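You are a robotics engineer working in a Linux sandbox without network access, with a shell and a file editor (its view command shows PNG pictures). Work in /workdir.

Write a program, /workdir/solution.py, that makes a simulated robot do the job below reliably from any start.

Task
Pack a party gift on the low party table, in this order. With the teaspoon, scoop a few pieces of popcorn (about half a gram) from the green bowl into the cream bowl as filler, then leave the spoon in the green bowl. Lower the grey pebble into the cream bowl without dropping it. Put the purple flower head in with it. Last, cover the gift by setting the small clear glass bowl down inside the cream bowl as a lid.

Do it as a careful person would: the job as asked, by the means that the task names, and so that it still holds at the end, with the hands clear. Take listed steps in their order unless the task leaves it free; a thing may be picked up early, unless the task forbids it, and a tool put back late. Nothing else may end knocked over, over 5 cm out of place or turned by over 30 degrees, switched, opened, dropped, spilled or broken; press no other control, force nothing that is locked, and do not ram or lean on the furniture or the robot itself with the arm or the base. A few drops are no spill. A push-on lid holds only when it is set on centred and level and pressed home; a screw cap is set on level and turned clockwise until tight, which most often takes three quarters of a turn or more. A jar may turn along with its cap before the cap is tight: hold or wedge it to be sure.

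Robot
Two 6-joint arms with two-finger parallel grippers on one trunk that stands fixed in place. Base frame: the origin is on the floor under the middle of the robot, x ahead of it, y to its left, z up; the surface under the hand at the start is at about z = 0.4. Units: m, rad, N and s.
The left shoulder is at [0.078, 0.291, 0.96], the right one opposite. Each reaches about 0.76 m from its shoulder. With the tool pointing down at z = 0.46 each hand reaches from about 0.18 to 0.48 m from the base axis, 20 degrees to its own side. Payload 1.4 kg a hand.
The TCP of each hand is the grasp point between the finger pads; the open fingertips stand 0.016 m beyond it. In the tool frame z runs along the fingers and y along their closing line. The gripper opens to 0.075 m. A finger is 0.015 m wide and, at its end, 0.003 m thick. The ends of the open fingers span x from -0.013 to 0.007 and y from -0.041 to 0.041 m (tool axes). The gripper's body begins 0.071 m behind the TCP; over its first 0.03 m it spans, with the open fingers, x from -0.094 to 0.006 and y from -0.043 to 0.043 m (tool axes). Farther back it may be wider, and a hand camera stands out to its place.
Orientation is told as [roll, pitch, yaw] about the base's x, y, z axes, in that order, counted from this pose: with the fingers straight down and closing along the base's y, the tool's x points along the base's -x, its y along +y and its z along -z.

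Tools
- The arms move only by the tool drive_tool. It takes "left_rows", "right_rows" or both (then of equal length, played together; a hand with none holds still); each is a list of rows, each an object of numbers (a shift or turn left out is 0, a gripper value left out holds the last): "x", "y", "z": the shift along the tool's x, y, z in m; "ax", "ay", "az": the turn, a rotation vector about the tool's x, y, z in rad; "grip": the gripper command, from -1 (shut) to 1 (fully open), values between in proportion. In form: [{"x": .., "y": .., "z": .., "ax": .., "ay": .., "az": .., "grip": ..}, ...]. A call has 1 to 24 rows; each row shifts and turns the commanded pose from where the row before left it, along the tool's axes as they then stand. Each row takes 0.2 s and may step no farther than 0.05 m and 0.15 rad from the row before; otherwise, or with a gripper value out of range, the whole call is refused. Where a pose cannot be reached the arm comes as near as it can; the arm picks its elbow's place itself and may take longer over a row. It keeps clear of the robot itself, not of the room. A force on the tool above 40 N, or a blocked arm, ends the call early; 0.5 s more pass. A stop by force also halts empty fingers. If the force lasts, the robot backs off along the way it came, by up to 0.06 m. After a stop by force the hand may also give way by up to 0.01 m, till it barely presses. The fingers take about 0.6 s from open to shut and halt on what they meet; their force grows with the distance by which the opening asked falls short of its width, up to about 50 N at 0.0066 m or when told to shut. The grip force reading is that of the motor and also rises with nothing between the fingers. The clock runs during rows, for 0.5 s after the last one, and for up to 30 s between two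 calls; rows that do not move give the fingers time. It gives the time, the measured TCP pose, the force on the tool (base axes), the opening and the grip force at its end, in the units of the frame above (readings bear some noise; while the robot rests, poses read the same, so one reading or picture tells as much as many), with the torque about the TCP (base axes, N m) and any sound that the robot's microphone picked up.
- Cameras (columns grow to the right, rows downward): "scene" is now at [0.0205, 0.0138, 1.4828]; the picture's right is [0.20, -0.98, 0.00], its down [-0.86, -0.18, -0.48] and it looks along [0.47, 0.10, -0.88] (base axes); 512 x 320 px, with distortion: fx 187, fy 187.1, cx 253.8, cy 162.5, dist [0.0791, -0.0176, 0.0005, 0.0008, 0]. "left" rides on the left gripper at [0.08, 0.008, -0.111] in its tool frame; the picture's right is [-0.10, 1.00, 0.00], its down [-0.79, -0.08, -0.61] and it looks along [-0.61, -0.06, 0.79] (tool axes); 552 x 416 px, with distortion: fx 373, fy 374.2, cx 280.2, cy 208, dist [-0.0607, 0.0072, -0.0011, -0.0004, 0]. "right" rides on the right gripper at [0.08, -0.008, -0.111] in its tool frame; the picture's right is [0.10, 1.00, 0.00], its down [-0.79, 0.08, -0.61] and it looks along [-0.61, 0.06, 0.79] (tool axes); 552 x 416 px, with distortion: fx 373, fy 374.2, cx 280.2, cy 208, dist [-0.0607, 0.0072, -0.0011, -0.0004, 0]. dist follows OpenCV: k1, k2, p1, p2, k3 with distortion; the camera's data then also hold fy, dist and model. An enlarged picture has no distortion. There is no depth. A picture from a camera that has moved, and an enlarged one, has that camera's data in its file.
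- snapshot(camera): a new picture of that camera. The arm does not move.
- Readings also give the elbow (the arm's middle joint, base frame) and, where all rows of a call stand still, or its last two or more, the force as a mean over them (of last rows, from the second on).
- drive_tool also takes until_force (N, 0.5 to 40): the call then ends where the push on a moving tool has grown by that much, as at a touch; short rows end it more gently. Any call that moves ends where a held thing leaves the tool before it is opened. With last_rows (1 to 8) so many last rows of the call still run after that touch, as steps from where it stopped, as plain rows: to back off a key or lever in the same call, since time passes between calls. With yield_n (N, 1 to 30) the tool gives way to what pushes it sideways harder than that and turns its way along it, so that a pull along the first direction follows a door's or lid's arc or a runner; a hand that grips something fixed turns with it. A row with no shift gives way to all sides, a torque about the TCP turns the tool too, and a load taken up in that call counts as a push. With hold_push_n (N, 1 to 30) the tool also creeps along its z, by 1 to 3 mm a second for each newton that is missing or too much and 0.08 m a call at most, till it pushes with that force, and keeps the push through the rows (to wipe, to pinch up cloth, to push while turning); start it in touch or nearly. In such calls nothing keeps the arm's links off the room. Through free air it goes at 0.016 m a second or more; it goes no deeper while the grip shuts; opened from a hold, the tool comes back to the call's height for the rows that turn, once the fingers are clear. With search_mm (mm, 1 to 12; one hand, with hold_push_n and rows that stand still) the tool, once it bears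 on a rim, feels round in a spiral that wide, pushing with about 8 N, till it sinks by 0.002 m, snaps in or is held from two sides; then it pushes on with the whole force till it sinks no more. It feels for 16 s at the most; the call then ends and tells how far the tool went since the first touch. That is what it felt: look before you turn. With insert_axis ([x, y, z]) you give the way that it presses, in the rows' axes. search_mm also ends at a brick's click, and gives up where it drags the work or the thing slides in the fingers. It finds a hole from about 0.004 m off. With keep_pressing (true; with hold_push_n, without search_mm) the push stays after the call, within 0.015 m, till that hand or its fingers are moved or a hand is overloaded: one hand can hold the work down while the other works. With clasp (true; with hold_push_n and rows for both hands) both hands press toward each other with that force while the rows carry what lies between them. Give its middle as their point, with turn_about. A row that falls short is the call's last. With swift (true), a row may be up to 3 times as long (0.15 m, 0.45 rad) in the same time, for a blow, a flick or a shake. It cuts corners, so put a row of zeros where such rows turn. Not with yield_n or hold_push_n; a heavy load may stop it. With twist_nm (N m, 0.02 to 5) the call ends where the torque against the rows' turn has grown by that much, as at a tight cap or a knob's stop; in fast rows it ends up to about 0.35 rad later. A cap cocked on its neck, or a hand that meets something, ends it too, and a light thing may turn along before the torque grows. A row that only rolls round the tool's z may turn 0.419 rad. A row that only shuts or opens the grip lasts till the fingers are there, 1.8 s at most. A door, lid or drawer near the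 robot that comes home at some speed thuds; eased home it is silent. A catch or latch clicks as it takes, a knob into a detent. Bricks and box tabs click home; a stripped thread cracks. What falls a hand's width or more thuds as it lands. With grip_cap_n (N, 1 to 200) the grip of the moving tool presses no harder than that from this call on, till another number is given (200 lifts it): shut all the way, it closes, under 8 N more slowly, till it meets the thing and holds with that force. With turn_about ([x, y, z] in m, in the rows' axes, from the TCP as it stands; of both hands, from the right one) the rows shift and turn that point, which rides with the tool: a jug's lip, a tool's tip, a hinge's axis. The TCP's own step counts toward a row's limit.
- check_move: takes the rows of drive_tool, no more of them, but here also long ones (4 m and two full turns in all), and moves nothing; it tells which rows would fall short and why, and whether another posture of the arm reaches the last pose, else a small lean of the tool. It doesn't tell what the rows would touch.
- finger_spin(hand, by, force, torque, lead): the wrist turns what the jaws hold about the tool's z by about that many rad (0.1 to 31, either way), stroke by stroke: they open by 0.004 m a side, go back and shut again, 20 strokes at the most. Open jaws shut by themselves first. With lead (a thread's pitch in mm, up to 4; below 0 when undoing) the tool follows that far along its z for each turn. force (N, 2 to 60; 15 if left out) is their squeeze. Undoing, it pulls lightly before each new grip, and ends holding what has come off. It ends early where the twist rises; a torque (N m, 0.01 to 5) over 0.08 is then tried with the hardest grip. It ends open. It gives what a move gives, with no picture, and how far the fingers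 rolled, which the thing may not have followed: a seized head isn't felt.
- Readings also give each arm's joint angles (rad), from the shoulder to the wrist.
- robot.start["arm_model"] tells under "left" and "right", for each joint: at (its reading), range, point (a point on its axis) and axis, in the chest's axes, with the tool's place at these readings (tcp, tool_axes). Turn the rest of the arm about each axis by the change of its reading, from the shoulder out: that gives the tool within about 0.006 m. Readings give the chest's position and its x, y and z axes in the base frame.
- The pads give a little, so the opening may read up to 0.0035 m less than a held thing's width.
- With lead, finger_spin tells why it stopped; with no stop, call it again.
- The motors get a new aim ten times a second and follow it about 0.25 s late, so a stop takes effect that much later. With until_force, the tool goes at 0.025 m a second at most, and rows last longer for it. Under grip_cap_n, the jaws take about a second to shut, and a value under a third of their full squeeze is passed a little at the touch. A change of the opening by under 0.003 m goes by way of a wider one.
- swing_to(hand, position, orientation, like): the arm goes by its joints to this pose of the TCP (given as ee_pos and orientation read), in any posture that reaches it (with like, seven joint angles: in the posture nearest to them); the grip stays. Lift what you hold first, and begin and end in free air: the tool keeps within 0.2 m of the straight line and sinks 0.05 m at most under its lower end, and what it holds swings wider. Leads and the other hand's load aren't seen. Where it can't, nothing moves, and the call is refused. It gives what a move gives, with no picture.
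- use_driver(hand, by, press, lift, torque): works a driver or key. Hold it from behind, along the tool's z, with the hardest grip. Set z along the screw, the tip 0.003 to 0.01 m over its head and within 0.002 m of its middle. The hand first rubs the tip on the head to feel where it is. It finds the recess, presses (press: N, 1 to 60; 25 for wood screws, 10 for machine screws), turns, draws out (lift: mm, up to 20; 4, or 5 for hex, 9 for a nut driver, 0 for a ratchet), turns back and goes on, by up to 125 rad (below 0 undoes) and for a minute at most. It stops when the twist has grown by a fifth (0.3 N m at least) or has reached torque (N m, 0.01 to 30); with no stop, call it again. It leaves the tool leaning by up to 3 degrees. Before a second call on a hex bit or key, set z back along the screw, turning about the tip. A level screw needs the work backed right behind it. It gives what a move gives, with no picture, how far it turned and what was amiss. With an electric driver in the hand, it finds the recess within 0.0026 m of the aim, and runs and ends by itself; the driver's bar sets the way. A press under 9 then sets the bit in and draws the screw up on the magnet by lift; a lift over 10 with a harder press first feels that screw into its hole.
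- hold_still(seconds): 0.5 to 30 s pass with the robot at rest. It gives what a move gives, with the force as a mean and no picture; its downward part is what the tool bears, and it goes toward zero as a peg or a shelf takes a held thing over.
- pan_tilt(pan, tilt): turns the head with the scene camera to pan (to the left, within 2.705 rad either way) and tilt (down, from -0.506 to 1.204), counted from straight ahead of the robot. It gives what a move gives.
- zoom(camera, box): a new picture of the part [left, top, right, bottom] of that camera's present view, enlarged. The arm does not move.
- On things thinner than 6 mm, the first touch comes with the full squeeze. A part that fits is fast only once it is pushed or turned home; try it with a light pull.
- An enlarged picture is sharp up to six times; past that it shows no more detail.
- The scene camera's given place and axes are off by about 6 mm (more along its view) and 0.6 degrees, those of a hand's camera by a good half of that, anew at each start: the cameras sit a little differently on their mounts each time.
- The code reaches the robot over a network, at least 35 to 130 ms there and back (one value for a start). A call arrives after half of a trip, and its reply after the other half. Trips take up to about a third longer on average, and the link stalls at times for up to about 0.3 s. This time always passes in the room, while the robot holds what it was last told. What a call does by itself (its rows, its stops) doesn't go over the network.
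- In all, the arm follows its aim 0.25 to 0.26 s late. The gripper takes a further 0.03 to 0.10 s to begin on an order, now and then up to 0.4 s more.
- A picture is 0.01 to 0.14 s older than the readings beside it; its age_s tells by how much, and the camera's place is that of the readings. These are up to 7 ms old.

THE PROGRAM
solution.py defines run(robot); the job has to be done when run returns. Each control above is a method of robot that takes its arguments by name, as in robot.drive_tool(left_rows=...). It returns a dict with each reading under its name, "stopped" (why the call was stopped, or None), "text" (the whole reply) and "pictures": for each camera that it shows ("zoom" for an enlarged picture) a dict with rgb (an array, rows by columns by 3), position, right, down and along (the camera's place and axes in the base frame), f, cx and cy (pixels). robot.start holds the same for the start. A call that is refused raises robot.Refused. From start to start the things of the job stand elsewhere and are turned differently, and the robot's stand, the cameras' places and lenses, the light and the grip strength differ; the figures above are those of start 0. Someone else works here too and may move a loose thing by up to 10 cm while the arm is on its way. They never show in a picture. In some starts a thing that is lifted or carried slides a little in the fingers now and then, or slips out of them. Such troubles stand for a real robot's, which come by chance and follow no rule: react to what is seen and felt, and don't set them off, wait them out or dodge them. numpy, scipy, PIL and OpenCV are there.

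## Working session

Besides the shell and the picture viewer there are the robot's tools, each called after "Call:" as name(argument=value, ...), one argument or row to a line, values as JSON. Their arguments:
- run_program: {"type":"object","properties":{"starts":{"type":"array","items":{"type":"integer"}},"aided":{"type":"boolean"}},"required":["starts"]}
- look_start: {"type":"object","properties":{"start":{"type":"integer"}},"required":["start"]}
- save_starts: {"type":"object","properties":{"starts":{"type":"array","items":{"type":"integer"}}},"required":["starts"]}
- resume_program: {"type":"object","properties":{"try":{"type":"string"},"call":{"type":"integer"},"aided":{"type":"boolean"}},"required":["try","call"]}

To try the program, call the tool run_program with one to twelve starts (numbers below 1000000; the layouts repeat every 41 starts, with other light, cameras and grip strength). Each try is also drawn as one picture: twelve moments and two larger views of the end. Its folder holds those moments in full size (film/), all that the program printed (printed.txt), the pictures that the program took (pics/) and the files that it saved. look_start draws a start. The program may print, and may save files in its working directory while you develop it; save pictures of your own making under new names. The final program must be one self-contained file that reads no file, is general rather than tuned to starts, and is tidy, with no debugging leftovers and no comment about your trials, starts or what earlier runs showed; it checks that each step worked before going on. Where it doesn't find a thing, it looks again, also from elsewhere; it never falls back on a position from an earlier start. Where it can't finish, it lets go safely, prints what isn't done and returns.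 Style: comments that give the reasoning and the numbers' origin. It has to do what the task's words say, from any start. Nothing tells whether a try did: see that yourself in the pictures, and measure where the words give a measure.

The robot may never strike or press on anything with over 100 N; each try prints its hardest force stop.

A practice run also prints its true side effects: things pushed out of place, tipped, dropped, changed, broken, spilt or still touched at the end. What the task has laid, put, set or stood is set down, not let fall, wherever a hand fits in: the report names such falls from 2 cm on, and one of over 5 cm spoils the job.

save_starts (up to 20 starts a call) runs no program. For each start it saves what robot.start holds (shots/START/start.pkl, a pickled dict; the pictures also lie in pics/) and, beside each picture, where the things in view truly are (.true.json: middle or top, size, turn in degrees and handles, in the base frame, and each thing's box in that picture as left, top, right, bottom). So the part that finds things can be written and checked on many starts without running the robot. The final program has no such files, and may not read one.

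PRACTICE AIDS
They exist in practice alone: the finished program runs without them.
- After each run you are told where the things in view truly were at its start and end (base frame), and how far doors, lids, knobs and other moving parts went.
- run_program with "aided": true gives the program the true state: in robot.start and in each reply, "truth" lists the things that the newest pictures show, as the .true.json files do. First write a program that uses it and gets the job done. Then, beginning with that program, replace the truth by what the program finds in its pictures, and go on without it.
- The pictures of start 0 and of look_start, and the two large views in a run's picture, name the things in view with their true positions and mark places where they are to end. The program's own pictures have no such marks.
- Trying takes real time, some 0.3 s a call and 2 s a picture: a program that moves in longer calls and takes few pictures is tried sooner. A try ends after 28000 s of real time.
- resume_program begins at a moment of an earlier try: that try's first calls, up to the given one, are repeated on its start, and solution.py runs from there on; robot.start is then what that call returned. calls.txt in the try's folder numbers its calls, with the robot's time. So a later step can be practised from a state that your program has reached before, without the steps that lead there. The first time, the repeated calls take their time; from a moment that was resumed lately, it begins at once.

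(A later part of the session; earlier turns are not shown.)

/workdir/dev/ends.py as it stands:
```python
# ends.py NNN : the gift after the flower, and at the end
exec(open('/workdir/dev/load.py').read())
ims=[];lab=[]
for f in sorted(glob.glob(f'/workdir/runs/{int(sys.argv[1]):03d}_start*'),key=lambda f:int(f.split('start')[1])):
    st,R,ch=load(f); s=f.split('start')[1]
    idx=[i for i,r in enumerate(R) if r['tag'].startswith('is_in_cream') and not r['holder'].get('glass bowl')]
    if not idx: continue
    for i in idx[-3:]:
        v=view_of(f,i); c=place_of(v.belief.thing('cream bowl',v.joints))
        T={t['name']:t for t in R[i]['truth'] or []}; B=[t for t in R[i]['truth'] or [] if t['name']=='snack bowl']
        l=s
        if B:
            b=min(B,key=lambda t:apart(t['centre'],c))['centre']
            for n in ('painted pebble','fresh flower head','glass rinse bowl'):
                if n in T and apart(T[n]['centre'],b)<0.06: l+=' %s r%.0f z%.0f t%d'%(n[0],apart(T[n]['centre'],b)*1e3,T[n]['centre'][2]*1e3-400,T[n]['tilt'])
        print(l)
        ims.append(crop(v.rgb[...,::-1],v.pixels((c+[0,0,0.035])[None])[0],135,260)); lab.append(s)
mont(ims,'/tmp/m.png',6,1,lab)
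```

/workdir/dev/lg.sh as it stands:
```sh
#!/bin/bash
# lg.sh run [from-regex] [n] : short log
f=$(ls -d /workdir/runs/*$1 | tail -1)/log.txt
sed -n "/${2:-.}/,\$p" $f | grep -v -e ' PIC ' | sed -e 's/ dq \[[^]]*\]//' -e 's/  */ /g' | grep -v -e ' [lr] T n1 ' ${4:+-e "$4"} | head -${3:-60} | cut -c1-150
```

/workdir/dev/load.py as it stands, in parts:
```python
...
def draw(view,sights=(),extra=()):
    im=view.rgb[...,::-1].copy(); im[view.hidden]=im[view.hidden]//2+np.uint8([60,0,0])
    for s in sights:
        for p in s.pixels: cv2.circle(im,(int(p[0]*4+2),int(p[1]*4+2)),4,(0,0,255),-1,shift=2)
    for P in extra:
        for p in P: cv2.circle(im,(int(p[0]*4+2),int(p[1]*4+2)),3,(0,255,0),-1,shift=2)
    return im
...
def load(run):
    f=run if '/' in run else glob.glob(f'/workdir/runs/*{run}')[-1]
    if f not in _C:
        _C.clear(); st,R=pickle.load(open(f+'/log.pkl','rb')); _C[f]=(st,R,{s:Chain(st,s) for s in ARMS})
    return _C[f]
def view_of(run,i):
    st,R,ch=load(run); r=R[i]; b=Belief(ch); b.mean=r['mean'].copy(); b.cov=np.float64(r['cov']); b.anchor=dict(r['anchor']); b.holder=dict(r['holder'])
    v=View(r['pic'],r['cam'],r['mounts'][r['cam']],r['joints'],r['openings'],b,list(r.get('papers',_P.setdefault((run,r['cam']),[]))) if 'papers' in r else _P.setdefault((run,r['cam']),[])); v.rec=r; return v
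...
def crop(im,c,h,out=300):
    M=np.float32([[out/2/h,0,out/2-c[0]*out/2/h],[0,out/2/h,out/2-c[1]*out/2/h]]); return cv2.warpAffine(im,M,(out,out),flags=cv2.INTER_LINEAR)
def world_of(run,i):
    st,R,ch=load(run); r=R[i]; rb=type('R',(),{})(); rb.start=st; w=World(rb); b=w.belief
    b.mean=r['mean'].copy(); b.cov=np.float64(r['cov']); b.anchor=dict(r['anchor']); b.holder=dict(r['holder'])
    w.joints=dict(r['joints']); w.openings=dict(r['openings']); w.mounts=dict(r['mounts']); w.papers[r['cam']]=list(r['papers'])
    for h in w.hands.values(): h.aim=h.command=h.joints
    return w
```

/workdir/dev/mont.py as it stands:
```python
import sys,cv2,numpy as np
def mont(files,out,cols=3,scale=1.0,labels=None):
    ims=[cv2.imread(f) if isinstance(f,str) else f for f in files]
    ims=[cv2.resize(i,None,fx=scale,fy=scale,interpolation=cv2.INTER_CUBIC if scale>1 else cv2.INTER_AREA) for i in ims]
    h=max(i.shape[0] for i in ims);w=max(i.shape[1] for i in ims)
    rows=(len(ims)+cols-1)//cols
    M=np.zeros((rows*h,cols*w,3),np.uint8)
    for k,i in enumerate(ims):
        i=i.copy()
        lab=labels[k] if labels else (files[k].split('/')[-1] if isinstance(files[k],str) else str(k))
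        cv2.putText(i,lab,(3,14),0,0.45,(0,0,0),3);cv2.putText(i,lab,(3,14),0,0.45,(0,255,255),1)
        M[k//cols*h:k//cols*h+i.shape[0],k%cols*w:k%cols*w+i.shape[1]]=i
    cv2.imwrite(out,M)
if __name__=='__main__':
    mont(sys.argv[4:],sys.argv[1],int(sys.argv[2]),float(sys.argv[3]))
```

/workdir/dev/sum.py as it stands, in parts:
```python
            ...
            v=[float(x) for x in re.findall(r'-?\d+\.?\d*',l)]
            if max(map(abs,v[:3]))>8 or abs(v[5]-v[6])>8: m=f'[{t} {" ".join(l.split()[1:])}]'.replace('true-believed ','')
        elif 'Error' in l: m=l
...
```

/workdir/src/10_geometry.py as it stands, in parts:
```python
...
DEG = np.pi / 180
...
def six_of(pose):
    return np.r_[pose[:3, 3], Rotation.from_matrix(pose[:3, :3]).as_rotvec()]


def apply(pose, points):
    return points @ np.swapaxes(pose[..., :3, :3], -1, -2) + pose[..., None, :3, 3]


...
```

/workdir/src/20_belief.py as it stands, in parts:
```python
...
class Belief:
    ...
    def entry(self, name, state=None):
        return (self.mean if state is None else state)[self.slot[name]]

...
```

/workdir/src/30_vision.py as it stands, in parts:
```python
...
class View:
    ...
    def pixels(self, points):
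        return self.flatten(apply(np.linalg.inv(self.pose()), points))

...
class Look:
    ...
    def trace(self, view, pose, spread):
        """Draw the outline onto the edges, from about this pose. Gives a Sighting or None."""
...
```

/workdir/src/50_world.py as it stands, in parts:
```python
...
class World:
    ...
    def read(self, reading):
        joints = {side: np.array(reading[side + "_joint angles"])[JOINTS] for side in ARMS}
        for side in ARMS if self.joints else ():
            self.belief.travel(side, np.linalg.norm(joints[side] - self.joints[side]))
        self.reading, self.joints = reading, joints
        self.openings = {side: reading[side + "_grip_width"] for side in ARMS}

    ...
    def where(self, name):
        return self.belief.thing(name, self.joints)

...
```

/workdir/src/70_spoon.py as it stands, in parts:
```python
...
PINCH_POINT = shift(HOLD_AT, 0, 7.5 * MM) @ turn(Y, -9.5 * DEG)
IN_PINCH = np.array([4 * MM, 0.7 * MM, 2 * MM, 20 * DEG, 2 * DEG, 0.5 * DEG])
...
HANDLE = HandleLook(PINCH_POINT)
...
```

Call:
run_program(
  starts=[4,7,6,10,11,13,14,15,17,18],
  aided=true,
)

```text
start 4: the program ran to its end; ended at 384 s after 274 calls; force stops 0; side effects: none; picture: runs/026_start4/film.png
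truly, at the start (base frame, m): teaspoon middle [0.412, -0.345, 0.407], turned -133.0 degrees; snack bowl middle [0.441, -0.153, 0.431], turned -123.0 degrees; snack bowl middle [0.45, 0.03, 0.431], turned -180.0 degrees; painted pebble middle [0.491, 0.19, 0.416], turned 180.0 degrees; fresh flower head middle [0.602, 0.159, 0.406], turned 65.0 degrees; glass rinse bowl middle [0.49, 0.19, 0.42], turned 180.0 degrees; fine paint brush middle [0.363, 0.22, 0.403], turned -1.0 degrees; fine paint brush middle [0.371, 0.222, 0.403], turned -1.0 degrees; fine paint brush middle [0.378, 0.224, 0.403], turned 0.0 degrees; fine paint brush middle [0.349, 0.226, 0.403], turned -1.0 degrees; fine paint brush middle [0.356, 0.228, 0.403], turned -1.0 degrees; fine paint brush middle [0.385, 0.226, 0.403], turned 0.0 degrees; fine paint brush middle [0.392, 0.228, 0.403], turned 0.0 degrees; flameless candle middle [0.723, -0.116, 0.473], turned -30.0 degrees; glass goblet middle [0.688, 0.049, 0.49], turned 100.0 degrees; flip lid middle [0.81, -0.158, 0.548], turned to -0.0 degrees (shut 0.0, open 150.0)
truly, at the end (base frame, m): teaspoon middle [0.43, -0.184, 0.444], turned 72.0 degrees; snack bowl middle [0.441, -0.153, 0.431], turned -123.0 degrees; snack bowl middle [0.45, 0.03, 0.431], turned -180.0 degrees; fresh flower head middle [0.449, 0.003, 0.429], turned 20.0 degrees; glass rinse bowl middle [0.46, 0.026, 0.457], turned 149.0 degrees; fine paint brush middle [0.356, 0.228, 0.403], turned -1.0 degrees; fine paint brush middle [0.349, 0.226, 0.403], turned -1.0 degrees; fine paint brush middle [0.392, 0.228, 0.403], turned 0.0 degrees; fine paint brush middle [0.385, 0.226, 0.403], turned 0.0 degrees; fine paint brush middle [0.378, 0.224, 0.403], turned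 0.0 degrees; fine paint brush middle [0.371, 0.222, 0.403], turned -1.0 degrees; fine paint brush middle [0.363, 0.22, 0.403], turned -1.0 degrees
truly, parts that move: flip lid turns from 0 (shut) to 150 (open) degrees: -0 at the start, -0 to -0 on the way, -0 at the end; flip lid turns from 0 (shut) to 150 (open) degrees: -0 at the start, -0 to -0 on the way, -0 at the end; flip lid turns from 0 (shut) to 150 (open) degrees: -0 at the start, -0 to -0 on the way, -0 at the end; candle switch slides from 0 (shut) to 9 (open) mm: 9 at the start, 9 to 9 on the way, 9 at the end; flip lid turns from 0 (shut) to 150 (open) degrees: -0 at the start, -0 to -0 on the way, -0 at the end; flip lid turns from 0 (shut) to 150 (open) degrees: -0 at the start, -0 to -0 on the way, -0 at the end; flip lid turns from 0 (shut) to 150 (open) degrees: -0 at the start, -0 to -0 on the way, -0 at the end
set_lid: the fingers missed the glass bowl
The gift is packed.

start 7: the program ran to its end; ended at 400 s after 258 calls; force stops 0; side effects: none; picture: runs/026_start7/film.png
truly, at the start (base frame, m): teaspoon middle [0.405, -0.359, 0.407], turned 104.0 degrees; snack bowl middle [0.466, -0.14, 0.431], turned 179.0 degrees; snack bowl middle [0.368, 0.029, 0.431], turned 176.0 degrees; painted pebble middle [0.492, 0.189, 0.416], turned 180.0 degrees; fresh flower head middle [0.456, 0.326, 0.406], turned -168.0 degrees; glass rinse bowl middle [0.49, 0.19, 0.42], turned 180.0 degrees; fine paint brush middle [0.392, 0.227, 0.403], turned 0.0 degrees; fine paint brush middle [0.385, 0.225, 0.403], turned 0.0 degrees; fine paint brush middle [0.378, 0.223, 0.403], turned 0.0 degrees; fine paint brush middle [0.371, 0.221, 0.403], turned -1.0 degrees;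 fine paint brush middle [0.363, 0.219, 0.403], turned -1.0 degrees; fine paint brush middle [0.356, 0.227, 0.403], turned -1.0 degrees; fine paint brush middle [0.349, 0.225, 0.403], turned -1.0 degrees; glass goblet middle [0.688, 0.049, 0.49], turned 100.0 degrees; large clay pot middle [0.767, 0.193, 0.476], turned 33.0 degrees; flameless candle middle [0.723, -0.116, 0.473], turned -30.0 degrees
truly, at the end (base frame, m): teaspoon middle [0.474, -0.173, 0.444], turned 103.0 degrees; snack bowl middle [0.466, -0.14, 0.431], turned 179.0 degrees; snack bowl middle [0.368, 0.029, 0.431], turned 176.0 degrees; glass rinse bowl middle [0.373, 0.025, 0.455], turned 146.0 degrees; fine paint brush middle [0.356, 0.227, 0.403], turned -1.0 degrees; fine paint brush middle [0.349, 0.225, 0.403], turned -1.0 degrees; fine paint brush middle [0.392, 0.227, 0.403], turned 0.0 degrees; fine paint brush middle [0.385, 0.225, 0.403], turned 0.0 degrees; fine paint brush middle [0.378, 0.223, 0.403], turned 0.0 degrees; fine paint brush middle [0.371, 0.221, 0.403], turned -1.0 degrees; fine paint brush middle [0.363, 0.219, 0.403], turned -1.0 degrees
truly, parts that move: candle switch slides from 0 (shut) to 9 (open) mm: 9 at the start, 9 to 9 on the way, 9 at the end; flip lid turns from 0 (shut) to 150 (open) degrees: -0 at the start, -0 to -0 on the way, -0 at the end; flip lid turns from 0 (shut) to 150 (open) degrees: -0 at the start, -0 to -0 on the way, -0 at the end; flip lid turns from 0 (shut) to 150 (open) degrees: -0 at the start, -0 to -0 on the way, -0 at the end; flip lid turns from 0 (shut) to 150 (open) degrees: -0 at the start, -0 to -0 on the way, -0 at the end
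The gift is packed.

start 6: the program ran to its end; ended at 368 s after 262 calls; force stops 0; side effects: none; picture: runs/026_start6/film.png
truly, at the start (base frame, m): teaspoon middle [0.359, -0.373, 0.407], turned 125.0 degrees; snack bowl middle [0.39, -0.18, 0.431], turned 180.0 degrees; snack bowl middle [0.385, -0.014, 0.431], turned -98.0 degrees; painted pebble middle [0.441, 0.139, 0.416], turned 180.0 degrees; fresh flower head middle [0.564, 0.155, 0.406], turned -18.0 degrees; glass rinse bowl middle [0.44, 0.14, 0.42], turned 180.0 degrees; fine paint brush middle [0.342, 0.177, 0.403], turned 0.0 degrees; fine paint brush middle [0.335, 0.175, 0.403], turned 0.0 degrees; fine paint brush middle [0.328, 0.173, 0.403], turned 0.0 degrees; fine paint brush middle [0.321, 0.171, 0.403], turned -1.0 degrees; fine paint brush middle [0.313, 0.169, 0.403], turned -1.0 degrees; fine paint brush middle [0.306, 0.177, 0.403], turned -1.0 degrees; fine paint brush middle [0.299, 0.175, 0.403], turned -1.0 degrees; flameless candle middle [0.673, -0.166, 0.473], turned -30.0 degrees; flip lid middle [0.76, -0.208, 0.548], turned to -0.0 degrees (shut 0.0, open 150.0); flip lid middle [0.766, -0.242, 0.548], turned to -0.0 degrees (shut 0.0, open 150.0)
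truly, at the end (base frame, m): teaspoon middle [0.377, -0.208, 0.443], turned 69.0 degrees; snack bowl middle [0.39, -0.18, 0.431], turned 180.0 degrees; snack bowl middle [0.385, -0.014, 0.431], turned -98.0 degrees; glass rinse bowl middle [0.39, -0.023, 0.451], turned 142.0 degrees; fine paint brush middle [0.342, 0.177, 0.403], turned 0.0 degrees; fine paint brush middle [0.306, 0.177, 0.403], turned -1.0 degrees; fine paint brush middle [0.335, 0.175, 0.403], turned 0.0 degrees; fine paint brush middle [0.328, 0.173, 0.403], turned 0.0 degrees; fine paint brush middle [0.299, 0.175, 0.403], turned -1.0 degrees; fine paint brush middle [0.321, 0.171, 0.403], turned -1.0 degrees; fine paint brush middle [0.313, 0.169, 0.403], turned -1.0 degrees
truly, parts that move: flip lid turns from 0 (shut) to 150 (open) degrees: -0 at the start, -0 to -0 on the way, -0 at the end; flip lid turns from 0 (shut) to 150 (open) degrees: -0 at the start, -0 to -0 on the way, -0 at the end; candle switch slides from 0 (shut) to 9 (open) mm: 9 at the start, 9 to 9 on the way, 9 at the end; flip lid turns from 0 (shut) to 150 (open) degrees: -0 at the start, -0 to -0 on the way, -0 at the end; flip lid turns from 0 (shut) to 150 (open) degrees: -0 at the start, -0 to -0 on the way, -0 at the end; flip lid turns from 0 (shut) to 150 (open) degrees: -0 at the start, -0 to -0 on the way, -0 at the end; flip lid turns from 0 (shut) to 150 (open) degrees: -0 at the start, -0 to -0 on the way, -0 at the end; flip lid turns from 0 (shut) to 150 (open) degrees: -0 at the start, -0 to -0 on the way, -0 at the end
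The gift is packed.

start 10: the program ran to its end; ended at 692 s after 448 calls; force stops 0; side effects: none; picture: runs/026_start10/film.png
truly, at the start (base frame, m): teaspoon middle [0.527, -0.289, 0.407], turned 57.0 degrees; snack bowl middle [0.432, -0.133, 0.431], turned -178.0 degrees; snack bowl middle [0.45, 0.03, 0.431], turned 180.0 degrees; painted pebble middle [0.492, 0.189, 0.416], turned 180.0 degrees; fresh flower head middle [0.607, 0.22, 0.406], turned 82.0 degrees; glass rinse bowl middle [0.49, 0.19, 0.42], turned 180.0 degrees; fine paint brush middle [0.363, 0.219, 0.403], turned -1.0 degrees; fine paint brush middle [0.371, 0.221, 0.403], turned -1.0 degrees; fine paint brush middle [0.378, 0.223, 0.403], turned 0.0 degrees; fine paint brush middle [0.385, 0.225, 0.403], turned 0.0 degrees; fine paint brush middle [0.392, 0.227, 0.403], turned 0.0 degrees; fine paint brush middle [0.349, 0.225, 0.403], turned -1.0 degrees; fine paint brush middle [0.356, 0.227, 0.403], turned -1.0 degrees; glass goblet middle [0.688, 0.049, 0.49], turned 100.0 degrees; flameless candle middle [0.723, -0.116, 0.473], turned -30.0 degrees; candle switch middle [0.709, -0.142, 0.424], slid to 0.009 (shut 0.0, open 0.009)
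truly, at the end (base frame, m): teaspoon middle [0.419, -0.164, 0.444], turned 75.0 degrees; snack bowl middle [0.432, -0.133, 0.431], turned -178.0 degrees; snack bowl middle [0.452, 0.031, 0.431], turned 179.0 degrees; fresh flower head middle [0.43, 0.024, 0.424], turned 129.0 degrees; glass rinse bowl middle [0.458, 0.029, 0.455], turned 145.0 degrees; fine paint brush middle [0.356, 0.227, 0.403], turned -1.0 degrees; fine paint brush middle [0.349, 0.225, 0.403], turned -1.0 degrees; fine paint brush middle [0.392, 0.227, 0.403], turned 0.0 degrees; fine paint brush middle [0.385, 0.225, 0.403], turned 0.0 degrees; fine paint brush middle [0.378, 0.223, 0.403], turned 0.0 degrees; fine paint brush middle [0.371, 0.221, 0.403], turned -1.0 degrees; fine paint brush middle [0.363, 0.219, 0.403], turned -1.0 degrees
truly, parts that move: candle switch slides from 0 (shut) to 9 (open) mm: 9 at the start, 9 to 9 on the way, 9 at the end; flip lid turns from 0 (shut) to 150 (open) degrees: -0 at the start, -0 to -0 on the way, -0 at the end; flip lid turns from 0 (shut) to 150 (open) degrees: -0 at the start, -0 to -0 on the way, -0 at the end; flip lid turns from 0 (shut) to 150 (open) degrees: -0 at the start, -0 to -0 on the way, -0 at the end; flip lid turns from 0 (shut) to 150 (open) degrees: -0 at the start, -0 to -0 on the way, -0 at the end; flip lid turns from 0 (shut) to 150 (open) degrees: -0 at the start, -0 to -0 on the way, -0 at the end; flip lid turns from 0 (shut) to 150 (open) degrees: -0 at the start, -0 to -0 on the way, -0 at the end
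scoop_popcorn: the spoon does not bring enough popcorn
scoop_popcorn: the spoon is not where it was
The gift is packed.

start 11: the program ran to its end; ended at 745 s after 637 calls; force stops 0; side effects: none; picture: runs/026_start11/film.png
truly, at the start (base frame, m): teaspoon middle [0.545, -0.272, 0.407], turned -78.0 degrees; snack bowl middle [0.426, -0.154, 0.431], turned 83.0 degrees; snack bowl middle [0.421, 0.03, 0.431], turned -95.0 degrees; painted pebble middle [0.491, 0.19, 0.416], turned 180.0 degrees; fresh flower head middle [0.482, 0.327, 0.406], turned 53.0 degrees; glass rinse bowl middle [0.49, 0.19, 0.42], turned 180.0 degrees; fine paint brush middle [0.392, 0.228, 0.403], turned 0.0 degrees; fine paint brush middle [0.385, 0.226, 0.403], turned 0.0 degrees; fine paint brush middle [0.378, 0.224, 0.403], turned 0.0 degrees; fine paint brush middle [0.371, 0.222, 0.403], turned -1.0 degrees; fine paint brush middle [0.363, 0.22, 0.403], turned -1.0 degrees; fine paint brush middle [0.356, 0.228, 0.403], turned -1.0 degrees; fine paint brush middle [0.349, 0.226, 0.403], turned -1.0 degrees; glass goblet middle [0.688, 0.049, 0.49], turned 100.0 degrees; large clay pot middle [0.767, 0.193, 0.476], turned 33.0 degrees; large clay saucer middle [0.767, 0.193, 0.411], turned -67.0 degrees
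truly, at the end (base frame, m): teaspoon middle [0.571, -0.278, 0.407], turned 14.0 degrees; snack bowl middle [0.426, -0.154, 0.431], turned 83.0 degrees; snack bowl middle [0.421, 0.03, 0.431], turned -95.0 degrees; painted pebble middle [0.491, 0.19, 0.416], turned 180.0 degrees; fresh flower head middle [0.482, 0.327, 0.406], turned 53.0 degrees; glass rinse bowl middle [0.49, 0.19, 0.42], turned 180.0 degrees; fine paint brush middle [0.356, 0.228, 0.403], turned -1.0 degrees; fine paint brush middle [0.349, 0.226, 0.403], turned -1.0 degrees; fine paint brush middle [0.392, 0.228, 0.403], turned 0.0 degrees; fine paint brush middle [0.385, 0.226, 0.403], turned 0.0 degrees; fine paint brush middle [0.378, 0.224, 0.403], turned 0.0 degrees; fine paint brush middle [0.371, 0.222, 0.403], turned -1.0 degrees; fine paint brush middle [0.363, 0.22, 0.403], turned -1.0 degrees
truly, parts that move: candle switch slides from 0 (shut) to 9 (open) mm: 9 at the start, 9 to 9 on the way, 9 at the end; flip lid turns from 0 (shut) to 150 (open) degrees: -0 at the start, -0 to -0 on the way, -0 at the end; flip lid turns from 0 (shut) to 150 (open) degrees: -0 at the start, -0 to -0 on the way, -0 at the end; flip lid turns from 0 (shut) to 150 (open) degrees: -0 at the start, -0 to -0 on the way, -0 at the end; flip lid turns from 0 (shut) to 150 (open) degrees: -0 at the start, -0 to -0 on the way, -0 at the end; flip lid turns from 0 (shut) to 150 (open) degrees: -0 at the start, -0 to -0 on the way, -0 at the end; flip lid turns from 0 (shut) to 150 (open) degrees: -0 at the start, -0 to -0 on the way, -0 at the end
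scoop_popcorn: the spoon cannot be brought to lie well
scoop_popcorn: the spoon cannot be brought to lie well
scoop_popcorn: the spoon is not where it was
Not done: scoop the popcorn into the cream bowl; leave the spoon in the green bowl; lower the pebble into the cream bowl; put the flower in with it; cover the gift with the glass bowl

start 13: the program ran to its end; ended at 254 s after 175 calls; force stops 0; side effects: none; picture: runs/026_start13/film.png
truly, at the start (base frame, m): teaspoon middle [0.472, -0.313, 0.407], turned -79.0 degrees; snack bowl middle [0.33, -0.1, 0.431], turned -23.0 degrees; snack bowl middle [0.363, 0.084, 0.431], turned -89.0 degrees; painted pebble middle [0.441, 0.24, 0.416], turned 180.0 degrees; fresh flower head middle [0.552, 0.308, 0.406], turned 92.0 degrees; glass rinse bowl middle [0.44, 0.24, 0.42], turned 180.0 degrees; fine paint brush middle [0.342, 0.278, 0.403], turned 0.0 degrees; fine paint brush middle [0.335, 0.276, 0.403], turned 0.0 degrees; fine paint brush middle [0.328, 0.274, 0.403], turned 0.0 degrees; fine paint brush middle [0.321, 0.272, 0.403], turned -1.0 degrees; fine paint brush middle [0.313, 0.27, 0.403], turned -1.0 degrees; fine paint brush middle [0.306, 0.278, 0.403], turned -1.0 degrees; fine paint brush middle [0.299, 0.276, 0.403], turned -1.0 degrees; glass goblet middle [0.638, 0.099, 0.49], turned 100.0 degrees; large clay pot middle [0.717, 0.243, 0.476], turned 33.0 degrees; flameless candle middle [0.673, -0.066, 0.473], turned -30.0 degrees
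truly, at the end (base frame, m): teaspoon middle [0.325, -0.134, 0.444], turned 85.0 degrees; snack bowl middle [0.33, -0.1, 0.431], turned -23.0 degrees; snack bowl middle [0.364, 0.087, 0.431], turned -87.0 degrees; glass rinse bowl middle [0.369, 0.084, 0.448], turned 138.0 degrees; fine paint brush middle [0.342, 0.278, 0.403], turned 0.0 degrees; fine paint brush middle [0.306, 0.278, 0.403], turned -1.0 degrees; fine paint brush middle [0.335, 0.276, 0.403], turned 0.0 degrees; fine paint brush middle [0.328, 0.274, 0.403], turned 0.0 degrees; fine paint brush middle [0.299, 0.276, 0.403], turned -1.0 degrees; fine paint brush middle [0.321, 0.272, 0.403], turned -1.0 degrees; fine paint brush middle [0.313, 0.27, 0.403], turned -1.0 degrees
truly, parts that move: candle switch slides from 0 (shut) to 9 (open) mm: 9 at the start, 9 to 9 on the way, 9 at the end; flip lid turns from 0 (shut) to 150 (open) degrees: -0 at the start, -0 to -0 on the way, -0 at the end; flip lid turns from 0 (shut) to 150 (open) degrees: -0 at the start, -0 to -0 on the way, -0 at the end; flip lid turns from 0 (shut) to 150 (open) degrees: -0 at the start, -0 to -0 on the way, -0 at the end
The gift is packed.

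start 14: the program ran to its end; ended at 422 s after 285 calls; force stops 0; side effects: none; picture: runs/026_start14/film.png
truly, at the start (base frame, m): teaspoon middle [0.467, -0.4, 0.407], turned 106.0 degrees; snack bowl middle [0.419, -0.206, 0.431], turned 168.0 degrees; snack bowl middle [0.471, -0.021, 0.431], turned -8.0 degrees; painted pebble middle [0.491, 0.14, 0.416], turned 180.0 degrees; fresh flower head middle [0.603, 0.191, 0.406], turned 112.0 degrees; glass rinse bowl middle [0.49, 0.14, 0.42], turned 180.0 degrees; fine paint brush middle [0.371, 0.172, 0.403], turned -1.0 degrees; fine paint brush middle [0.363, 0.17, 0.403], turned -1.0 degrees; fine paint brush middle [0.378, 0.174, 0.403], turned 0.0 degrees; fine paint brush middle [0.385, 0.176, 0.403], turned 0.0 degrees; fine paint brush middle [0.356, 0.178, 0.403], turned -1.0 degrees; fine paint brush middle [0.392, 0.178, 0.403], turned 0.0 degrees; fine paint brush middle [0.349, 0.176, 0.403], turned -1.0 degrees; glass goblet middle [0.688, -0.001, 0.49], turned 100.0 degrees; flameless candle middle [0.723, -0.166, 0.473], turned -30.0 degrees
truly, at the end (base frame, m): teaspoon middle [0.402, -0.233, 0.443], turned 68.0 degrees; snack bowl middle [0.419, -0.206, 0.431], turned 168.0 degrees; snack bowl middle [0.47, -0.023, 0.431], turned -7.0 degrees; glass rinse bowl middle [0.474, -0.032, 0.453], turned 131.0 degrees; fine paint brush middle [0.356, 0.178, 0.403], turned -1.0 degrees; fine paint brush middle [0.349, 0.176, 0.403], turned -1.0 degrees; fine paint brush middle [0.392, 0.178, 0.403], turned 0.0 degrees; fine paint brush middle [0.385, 0.176, 0.403], turned 0.0 degrees; fine paint brush middle [0.378, 0.174, 0.403], turned 0.0 degrees;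 fine paint brush middle [0.371, 0.172, 0.403], turned -1.0 degrees; fine paint brush middle [0.363, 0.17, 0.403], turned -1.0 degrees
truly, parts that move: candle switch slides from 0 (shut) to 9 (open) mm: 9 at the start, 9 to 9 on the way, 9 at the end; flip lid turns from 0 (shut) to 150 (open) degrees: -0 at the start, -0 to -0 on the way, -0 at the end; flip lid turns from 0 (shut) to 150 (open) degrees: -0 at the start, -0 to -0 on the way, -0 at the end; flip lid turns from 0 (shut) to 150 (open) degrees: -0 at the start, -0 to -0 on the way, -0 at the end; flip lid turns from 0 (shut) to 150 (open) degrees: -0 at the start, -0 to -0 on the way, -0 at the end
set_lid: the glass bowl is not where it was
The gift is packed.

start 15: the program ran to its end; ended at 496 s after 355 calls; force stops 0; side effects: none; picture: runs/026_start15/film.png
truly, at the start (base frame, m): teaspoon middle [0.613, -0.235, 0.407], turned 174.0 degrees; snack bowl middle [0.453, -0.099, 0.431], turned -112.0 degrees; snack bowl middle [0.5, 0.08, 0.431], turned 180.0 degrees; painted pebble middle [0.542, 0.239, 0.416], turned 180.0 degrees; fresh flower head middle [0.544, 0.368, 0.406], turned -147.0 degrees; glass rinse bowl middle [0.54, 0.24, 0.42], turned 180.0 degrees; fine paint brush middle [0.435, 0.275, 0.403], turned 0.0 degrees; fine paint brush middle [0.442, 0.277, 0.403], turned 0.0 degrees; fine paint brush middle [0.428, 0.273, 0.403], turned 0.0 degrees; fine paint brush middle [0.421, 0.271, 0.403], turned -1.0 degrees; fine paint brush middle [0.413, 0.269, 0.403], turned -1.0 degrees; fine paint brush middle [0.406, 0.277, 0.403], turned -1.0 degrees; fine paint brush middle [0.399, 0.275, 0.403], turned -1.0 degrees; glass goblet middle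 [0.738, 0.099, 0.49], turned 100.0 degrees; large clay pot middle [0.817, 0.243, 0.476], turned 33.0 degrees
truly, at the end (base frame, m): teaspoon middle [0.46, -0.131, 0.444], turned 107.0 degrees; snack bowl middle [0.453, -0.099, 0.431], turned -112.0 degrees; snack bowl middle [0.501, 0.08, 0.431], turned 180.0 degrees; fresh flower head middle [0.479, 0.047, 0.426], turned -134.0 degrees; glass rinse bowl middle [0.506, 0.082, 0.447], turned 145.0 degrees; fine paint brush middle [0.399, 0.275, 0.403], turned -1.0 degrees; fine paint brush middle [0.406, 0.277, 0.403], turned -1.0 degrees; fine paint brush middle [0.413, 0.269, 0.403], turned -1.0 degrees; fine paint brush middle [0.421, 0.271, 0.403], turned -1.0 degrees; fine paint brush middle [0.428, 0.273, 0.403], turned 0.0 degrees; fine paint brush middle [0.435, 0.275, 0.403], turned 0.0 degrees; fine paint brush middle [0.442, 0.277, 0.403], turned 0.0 degrees
truly, parts that move: candle switch slides from 0 (shut) to 9 (open) mm: 9 at the start, 9 to 9 on the way, 9 at the end; flip lid turns from 0 (shut) to 150 (open) degrees: -0 at the start, -0 to -0 on the way, -0 at the end; flip lid turns from 0 (shut) to 150 (open) degrees: -0 at the start, -0 to -0 on the way, -0 at the end; flip lid turns from 0 (shut) to 150 (open) degrees: -0 at the start, -0 to -0 on the way, -0 at the end; flip lid turns from 0 (shut) to 150 (open) degrees: -0 at the start, -0 to -0 on the way, -0 at the end; flip lid turns from 0 (shut) to 150 (open) degrees: -0 at the start, -0 to -0 on the way, -0 at the end; flip lid turns from 0 (shut) to 150 (open) degrees: -0 at the start, -0 to -0 on the way, -0 at the end
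put_flower: the flower does not show from close by
The gift is packed.

start 17: the program ran to its end; ended at 241 s after 168 calls; force stops 0; side effects: none; picture: runs/026_start17/film.png
truly, at the start (base frame, m): teaspoon middle [0.45, -0.422, 0.407], turned -23.0 degrees; snack bowl middle [0.42, -0.197, 0.431], turned 177.0 degrees; snack bowl middle [0.45, -0.02, 0.431], turned -180.0 degrees; painted pebble middle [0.491, 0.14, 0.416], turned 180.0 degrees; fresh flower head middle [0.514, 0.252, 0.406], turned -40.0 degrees; glass rinse bowl middle [0.49, 0.14, 0.42], turned 180.0 degrees; fine paint brush middle [0.363, 0.17, 0.403], turned -1.0 degrees; fine paint brush middle [0.371, 0.172, 0.403], turned -1.0 degrees; fine paint brush middle [0.378, 0.174, 0.403], turned 0.0 degrees; fine paint brush middle [0.385, 0.176, 0.403], turned 0.0 degrees; fine paint brush middle [0.356, 0.178, 0.403], turned -1.0 degrees; fine paint brush middle [0.392, 0.178, 0.403], turned 0.0 degrees; fine paint brush middle [0.349, 0.176, 0.403], turned -1.0 degrees; glass goblet middle [0.688, -0.001, 0.49], turned 100.0 degrees; flameless candle middle [0.723, -0.166, 0.473], turned -30.0 degrees; candle switch middle [0.709, -0.191, 0.424], slid to 0.009 (shut 0.0, open 0.009)
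truly, at the end (base frame, m): teaspoon middle [0.403, -0.226, 0.444], turned 68.0 degrees; snack bowl middle [0.42, -0.197, 0.431], turned 177.0 degrees; snack bowl middle [0.449, -0.019, 0.431], turned 179.0 degrees; fresh flower head middle [0.426, -0.031, 0.418], turned -149.0 degrees; glass rinse bowl middle [0.448, -0.018, 0.446], turned 150.0 degrees; fine paint brush middle [0.356, 0.178, 0.403], turned -1.0 degrees; fine paint brush middle [0.349, 0.176, 0.403], turned -1.0 degrees; fine paint brush middle [0.392, 0.178, 0.403], turned 0.0 degrees; fine paint brush middle [0.385, 0.176, 0.403], turned 0.0 degrees; fine paint brush middle [0.378, 0.174, 0.403], turned 0.0 degrees; fine paint brush middle [0.371, 0.172, 0.403], turned -1.0 degrees; fine paint brush middle [0.363, 0.17, 0.403], turned -1.0 degrees
truly, parts that move: candle switch slides from 0 (shut) to 9 (open) mm: 9 at the start, 9 to 9 on the way, 9 at the end; flip lid turns from 0 (shut) to 150 (open) degrees: -0 at the start, -0 to -0 on the way, -0 at the end; flip lid turns from 0 (shut) to 150 (open) degrees: -0 at the start, -0 to -0 on the way, -0 at the end; flip lid turns from 0 (shut) to 150 (open) degrees: -0 at the start, -0 to -0 on the way, -0 at the end; flip lid turns from 0 (shut) to 150 (open) degrees: -0 at the start, -0 to -0 on the way, -0 at the end; flip lid turns from 0 (shut) to 150 (open) degrees: -0 at the start, -0 to -0 on the way, -0 at the end
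The gift is packed.

start 18: the program ran to its end; ended at 459 s after 333 calls; force stops 0; side effects: none; picture: runs/026_start18/film.png
truly, at the start (base frame, m): teaspoon middle [0.587, -0.281, 0.407], turned 23.0 degrees; snack bowl middle [0.457, -0.106, 0.431], turned -164.0 degrees; snack bowl middle [0.41, 0.074, 0.431], turned 86.0 degrees; painted pebble middle [0.492, 0.239, 0.416], turned 180.0 degrees; fresh flower head middle [0.595, 0.367, 0.406], turned -14.0 degrees; glass rinse bowl middle [0.49, 0.24, 0.42], turned 180.0 degrees; fine paint brush middle [0.363, 0.269, 0.403], turned -1.0 degrees; fine paint brush middle [0.371, 0.271, 0.403], turned -1.0 degrees; fine paint brush middle [0.349, 0.275, 0.403], turned -1.0 degrees; fine paint brush middle [0.378, 0.273, 0.403], turned 0.0 degrees; fine paint brush middle [0.356, 0.277, 0.403], turned -1.0 degrees; fine paint brush middle [0.385, 0.275, 0.403], turned 0.0 degrees; fine paint brush middle [0.392, 0.277, 0.403], turned 0.0 degrees; glass goblet middle [0.688, 0.099, 0.49], turned 100.0 degrees
truly, at the end (base frame, m): teaspoon middle [0.456, -0.14, 0.444], turned 101.0 degrees; snack bowl middle [0.457, -0.106, 0.431], turned -164.0 degrees; snack bowl middle [0.41, 0.074, 0.431], turned 86.0 degrees; glass rinse bowl middle [0.416, 0.067, 0.45], turned 160.0 degrees; fine paint brush middle [0.356, 0.277, 0.403], turned -1.0 degrees; fine paint brush middle [0.349, 0.275, 0.403], turned -1.0 degrees; fine paint brush middle [0.385, 0.275, 0.403], turned 0.0 degrees; fine paint brush middle [0.392, 0.277, 0.403], turned 0.0 degrees; fine paint brush middle [0.378, 0.273, 0.403], turned 0.0 degrees; fine paint brush middle [0.371, 0.271, 0.403], turned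 -1.0 degrees; fine paint brush middle [0.363, 0.269, 0.403], turned -1.0 degrees
truly, parts that move: candle switch slides from 0 (shut) to 9 (open) mm: 9 at the start, 9 to 9 on the way, 9 at the end; flip lid turns from 0 (shut) to 150 (open) degrees: -0 at the start, -0 to -0 on the way, -0 at the end; flip lid turns from 0 (shut) to 150 (open) degrees: -0 at the start, -0 to -0 on the way, -0 at the end; flip lid turns from 0 (shut) to 150 (open) degrees: -0 at the start, -0 to -0 on the way, -0 at the end; flip lid turns from 0 (shut) to 150 (open) degrees: -0 at the start, -0 to -0 on the way, -0 at the end; flip lid turns from 0 (shut) to 150 (open) degrees: -0 at the start, -0 to -0 on the way, -0 at the end; flip lid turns from 0 (shut) to 150 (open) degrees: -0 at the start, -0 to -0 on the way, -0 at the end
scoop_popcorn: the spoon is not where it was
scoop_popcorn: the spoon is not where it was
The gift is packed.
```

```bash
cd /workdir; sed -i "s/            if max(map(abs,v\[:3\]))>8 or abs(v\[5\]-v\[6\])>8: m=/            if max(map(abs,v[:3]))>16 or abs(v[5]-v[6])>12: m=/; s/elif l.startswith('ROLL'): m=.*/elif l.startswith('ROLL'): m='r'+l[5:].replace(' x ','x').replace(' tilt ','t') if 'tilt' in l else None/" dev/sum.py; python3 dev/sum.py 26; python3 dev/ends.py 26 | awk '{l[$1]=$0} END{for(k in l) print l[k]}'; grep -h PLAN runs/026_start*/log.txt | awk 'NR%2==0' | cut -c1-70
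```

```text
start4 shifting_plan w4.8 T-3.3 flatten_spoon w5.7 r6x-19t6/0 c0 s4 c4 c4 w38.9 T0.3 c2 make_way w2.9 rake_flower T2.9 set_down T-1.1 w47.3 w0.0 [337.9 take_glass the fingers missed the glass bowl] w5.5 T36.0
start6 shifting_plan w5.3 T-3.1 flatten_spoon w6.0 r1x-20t1/0 c0 s3 c3 s2 c5 c5 w39.1 T2.1 c3 make_way w2.7 rake_flower T3.0 set_down T0.8 w44.5 w2.7 T36.0
start7 shifting_plan w4.6 T-3.4 flatten_spoon w5.7 r6x-18t4/0 c0 s2 c2 s1 c3 s2 c5 c5 w38.9 T-1.9 c5 w45.8 w3.4 T35.9
start10 w5.3 r8x-18t12/1 c0 s3 c3 s3 c3 s5 c3 s4 c3 s4 c3 s5 c3 s4 c3 s4 c3 s5 c3 s4 set_down T-5.5 [288.3 scoop_popcorn the spoon does not bring enough popcorn] flatten_spoon moved@320.3 [320.3 pinch_spoon the spoon is not where it was] flatten_spoon w5.7 r2x-20t5/1 c3 s5 c3 s5 c3 s4 c3 s4 c3 s2 c4 c4 w39.1 T-2.8 c5 make_way w2.7 rake_flower T-0.1 set_down T-0.9 w47.5 w5.3 T33.2
start11 shifting_plan w4.8 T-4.6 flatten_spoon w5.4 r18x-15t1/1 set_down T-1.8 flatten_spoon w5.6 r21x-20t4/1 set_down T-1.1 flatten_spoon w5.6 r17x-21t1/0 set_down T-0.2 flatten_spoon w5.4 r18x-15t1/0 set_down T0.6 flatten_spoon w5.4 [270.9 spoon [-16.3 -4.2 -2.7] yaw -1.0 1 tilt 1 1 w 5.4] r15x-17t1/1 set_down T0.9 flatten_spoon w5.6 r19x-17t1/0 set_down T1.1 flatten_spoon w5.4 r21x-16t4/1 set_down T0.9 [357.0 take_spoon the spoon cannot be brought to lie well] flatten_spoon w5.2 r22x-15t4/0 set_down T0.8 flatten_spoon w5.6 r22x-19t4/0 set_down T0.8 flatten_spoon w5.2 r23x-14t0/1 set_down T3.3 flatten_spoon w5.2 [516.8 spoon [-18.9 -6.8 -4.1] yaw -4.0 -3 tilt 1 0 w 5.2] r20x-16t1/0 set_down T1.1 flatten_spoon w5.2 [556.3 spoon [-19.9 -4.8 -5.4] yaw -5.0 -4 tilt 1 0 w 5.2] r16x-15t1/0 set_down T3.0 flatten_spoon w5.4 [589.9 spoon [-20.4 -4.4 -5.2] yaw -5.0 -4 tilt 1 0 w 5.4] r15x-18t1/0 set_dow
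start13 w5.9 r0x-20t0/0 c0 s4 c4 c4 w38.7 T-3.0 c3 w47.6 w4.7 T31.4
start14 shifting_plan w4.8 T-2.6 flatten_spoon w5.6 r8x-20t8/1 c0 s3 c3 s2 c6 c5 w39.2 T9.9 c6 make_way w2.8 rake_flower T-2.4 set_down T-1.5 w45.6 search moved@379.2 [379.2 take_glass the glass bowl is not where it was] w5.3 T29.8
start15 shifting_plan draw_in shifting_plan flatten_spoon w26.7 T-2.2 shifting_plan flatten_spoon w5.2 T-1.1 shifting_plan flatten_spoon w5.6 T-1.6 shifting_plan flatten_spoon w4.8 T-3.4 flatten_spoon w5.7 r2x-17t4/0 c0 s5 c5 c5 w39.3 T1.7 c3 w44.7 search search search [447.4 inspect the flower does not show from close by] w5.5 moved@475.0 T33.8
start17 w5.7 r5x-16t7/1 c0 s3 c4 c4 w39.7 T1.4 c2 w46.0 w2.7 T45.6
start18 w4.7 [52.0 spoon [ 3.9 1.1 -6.3] yaw 27.0 23 tilt 22 1 w 4.7] r24x-9t22/1 set_down T8.6 shifting_plan flatten_spoon moved@69.6 [69.6 flatten_spoon the spoon is not where it was] shifting_plan flatten_spoon moved@85.8 [85.8 flatten_spoon the spoon is not where it was] shifting_plan flatten_spoon w7.2 T-1.1 flatten_spoon w5.3 [166.9 spoon [ 0.4 2. -1.6] yaw 9.0 6 tilt 16 1 w 5.3] r10x-15t16/1 c0 [189.2 spoon [-1. 0.4 -0.2] yaw 89.0 86 tilt 18 5 w 5.3] s1 [194.1 spoon [ 0.6 -6. -0.9] yaw 55.0 52 tilt 18 5 w 5.3] c2 [226.8 spoon [0.1 1.7 1.9] yaw 89.0 85 tilt 19 5 w 5.2] s3 [231.8 spoon [ 0.5 -4.9 -0.4] yaw 55.0 52 tilt 19 5 w 5.2] [249.1 spoon [0.4 0.8 1.7] yaw 89.0 86 tilt 20 5 w 5.2] c4 c4 w39.5 T-1.3 c3 make_way w5.5 rake_flower T0.8 set_down T-0.7 w46.4 w2.7 F27.4
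4 p r3 z15 t0 f r27 z29 t8 g r11 z57 t10
6 p r5 z15 t0 f r35 z31 t17 g r10 z51 t16
7 p r8 z15 t0 f r23 z25 t16 g r6 z55 t6
10 p r13 z15 t0 f r23 z24 t16 g r6 z55 t7
13 p r16 z15 t0 f r27 z24 t5 g r6 z48 t5
14 p r15 z15 t0 f r24 z23 t11 g r10 z53 t5
15 p r2 z15 t0 f r40 z26 t43 g r5 z47 t4
17 p r20 z15 t0 f r26 z18 t159 g r1 z46 t13
18 p r12 z15 t0 f r28 z26 t7 g r10 z50 t7
 643.1 PLAN flower r 30 tilt 12 z 33 [-26.  -15.   33.7]
 203.4 PLAN flower r 34 tilt 24 z 30 [-17.  -29.4  29.9]
 343.0 PLAN flower r 30 tilt 12 z 33 [29.   7.8 32.9]
 407.6 PLAN flower r 30 tilt 12 z 36 [-15.  -26.   35.6]
 191.5 PLAN flower r 30 tilt 24 z 36 [ -7.8 -29.   36.8]
 410.6 PLAN flower r 30 tilt 12 z 30 [ 21.2 -21.2  30. ]
 311.5 PLAN flower r 30 tilt 0 z 32 [  0.  -30.   32.5]
 320.1 PLAN flower r 30 tilt 12 z 37 [ -7.8 -29.   37.1]
 346.1 PLAN flower r 34 tilt 12 z 34 [17.  29.4 34.2]
```

```bash
cd /workdir; cat > /tmp/a.py <<'E'
exec(open('/workdir/dev/load.py').read())
ims=[];lab=[]
for f,n in (('026_start11',4),('026_start13',1),('026_start10',1),('026_start18',2)):
    st,R,ch=load(f)
    for i in [i for i,r in enumerate(R) if r['tag']=='take_spoon/look_at_hold'][:n]:
        w=world_of(f,i); v=view_of(f,i); start=w.where('spoon')@PINCH_POINT
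        s=HANDLE.trace(v,start,IN_PINCH); six=six_of(np.linalg.inv(start)@s.pose)
        t=[t for t in R[i]['truth'] if 'spoon' in t['name']][0]
        print(f,i,six[:3]*1e3,six[3:]/DEG,'%.2f %.2f'%(s.share,s.shown),t['tilt'],w.belief.entry('right camera')*[1e3,1e3,1e3,57,57,57])
        im=draw(v,[s],[v.pixels(apply(start,HANDLE.points))]); ims.append(crop(im,s.pixels.mean(0),75,370)); lab.append(f'{f} {i}')
mont(ims,'/tmp/m.png',4,1,lab)
E
python3 /tmp/a.py; dev/lg.sh 026_start11 '>> calibrate right\|>> calibrate green' 40 ' [lr] n' | grep learn | head -14
```

```text
026_start11 16 [ 0.23  0.11 -1.43] [-17.89  -0.87   0.14] 0.99 0.69 1 [ 2.36 -2.4  -5.25 -0.12  0.16  0.03]
026_start11 20 [ 4.11 -0.01 -0.42] [-21.33  -0.53   0.18] 0.96 0.61 4 [ 2.33 -2.24 -5.2  -0.07  0.17  0.04]
026_start11 24 [ 2.67 -0.04 -0.83] [-17.38  -0.27   0.1 ] 0.99 0.61 1 [ 2.31 -1.98 -5.1   0.02  0.18  0.04]
026_start11 28 [ 1.11  0.09 -1.28] [-17.58  -0.67   0.15] 1.00 0.68 1 [ 2.27 -1.74 -5.    0.11  0.19  0.05]
026_start13 13 [-0.4  -0.15  0.14] [-0.44  0.75 -0.04] 1.00 0.61 0 [-1.22 -2.15  3.41 -0.41 -0.05  0.23]
026_start10 13 [-0.93 -0.24  0.8 ] [7.74 0.87 0.11] 1.00 0.62 12 [-2.14 -2.07 -8.53 -0.19 -0.05 -0.02]
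026_start18 13 [-1.62 -0.74 -2.57] [24.28 -0.36  0.04] 1.00 0.77 22 [-0.04  0.94  0.72 -0.23  0.09  0.07]
026_start18 28 [ 0.22 -0.34 -1.07] [10.32  0.16  0.05] 0.99 0.69 16 [-0.26  1.62  1.1   0.05  0.16  0.12]
 24.6 learn green bowl ok shown 1.00 share 1.00 d [10.2 -2.2 -3.7] [ 0.4 0.5 -1.1] -> [ 419.6 -149.8 400.1] 2
 24.6 learn cream bowl ok shown 0.71 share 1.00 d [10.2 0.1 0.6] [ 0.2 0.5 -2.4] -> [411.2 35.5 399.8] 1
 26.1 learn green bowl ok shown 0.99 share 1.00 d [1.5 0. 0.3] [-0. 0. -0.4] -> [ 421.7 -147.4 400.2] 2
 26.1 learn cream bowl ok shown 0.46 share 1.00 d [1.2 0.1 0.7] [ 0.2 0. -0.4] -> [411.8 36. 399.8] 0
 28.6 learn green bowl ok shown 1.00 share 1.00 d [-1. 1.3 1. ] [-0. 0.2 -0.1] -> [ 422.5 -146.5 400.2] 2
 28.6 learn cream bowl ok shown 0.50 share 1.00 d [0.4 0.4 1.3] [0.2 0.2 0.1] -> [412.9 37. 399.9] 1
 32.9 learn spoon ok shown 1.00 share 0.92 d [ 3.4 0.7 -0.3] [ 0.1 -0.4 0.3] -> [ 542.4 -262.5 399.9] -76
 38.0 learn spoon ok shown 0.69 share 0.98 d [ 0.7 0.6 -0.4] [ 0. -0.4 -0.4] -> [ 543.4 -261.7 399.9] -76
 68.4 learn spoon ok shown 0.89 share 0.96 d [0.9 1.3 0.2] [ 0. -0.1 -1.9] -> [ 492.4 -266. 400. ] 2
 73.4 learn spoon ok shown 0.75 share 0.90 d [ 1.3 -0.2 -4.6] [ 0. 0.7 -0.3] -> [ 499.5 -266. 399.8] 2
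 85.6 learn spoon ok shown 0.76 share 0.89 d [-0.5 -1.3 0.5] [-0.1 -0.4 -0.1] -> [ 496.9 -266.4 399.8] 2
```

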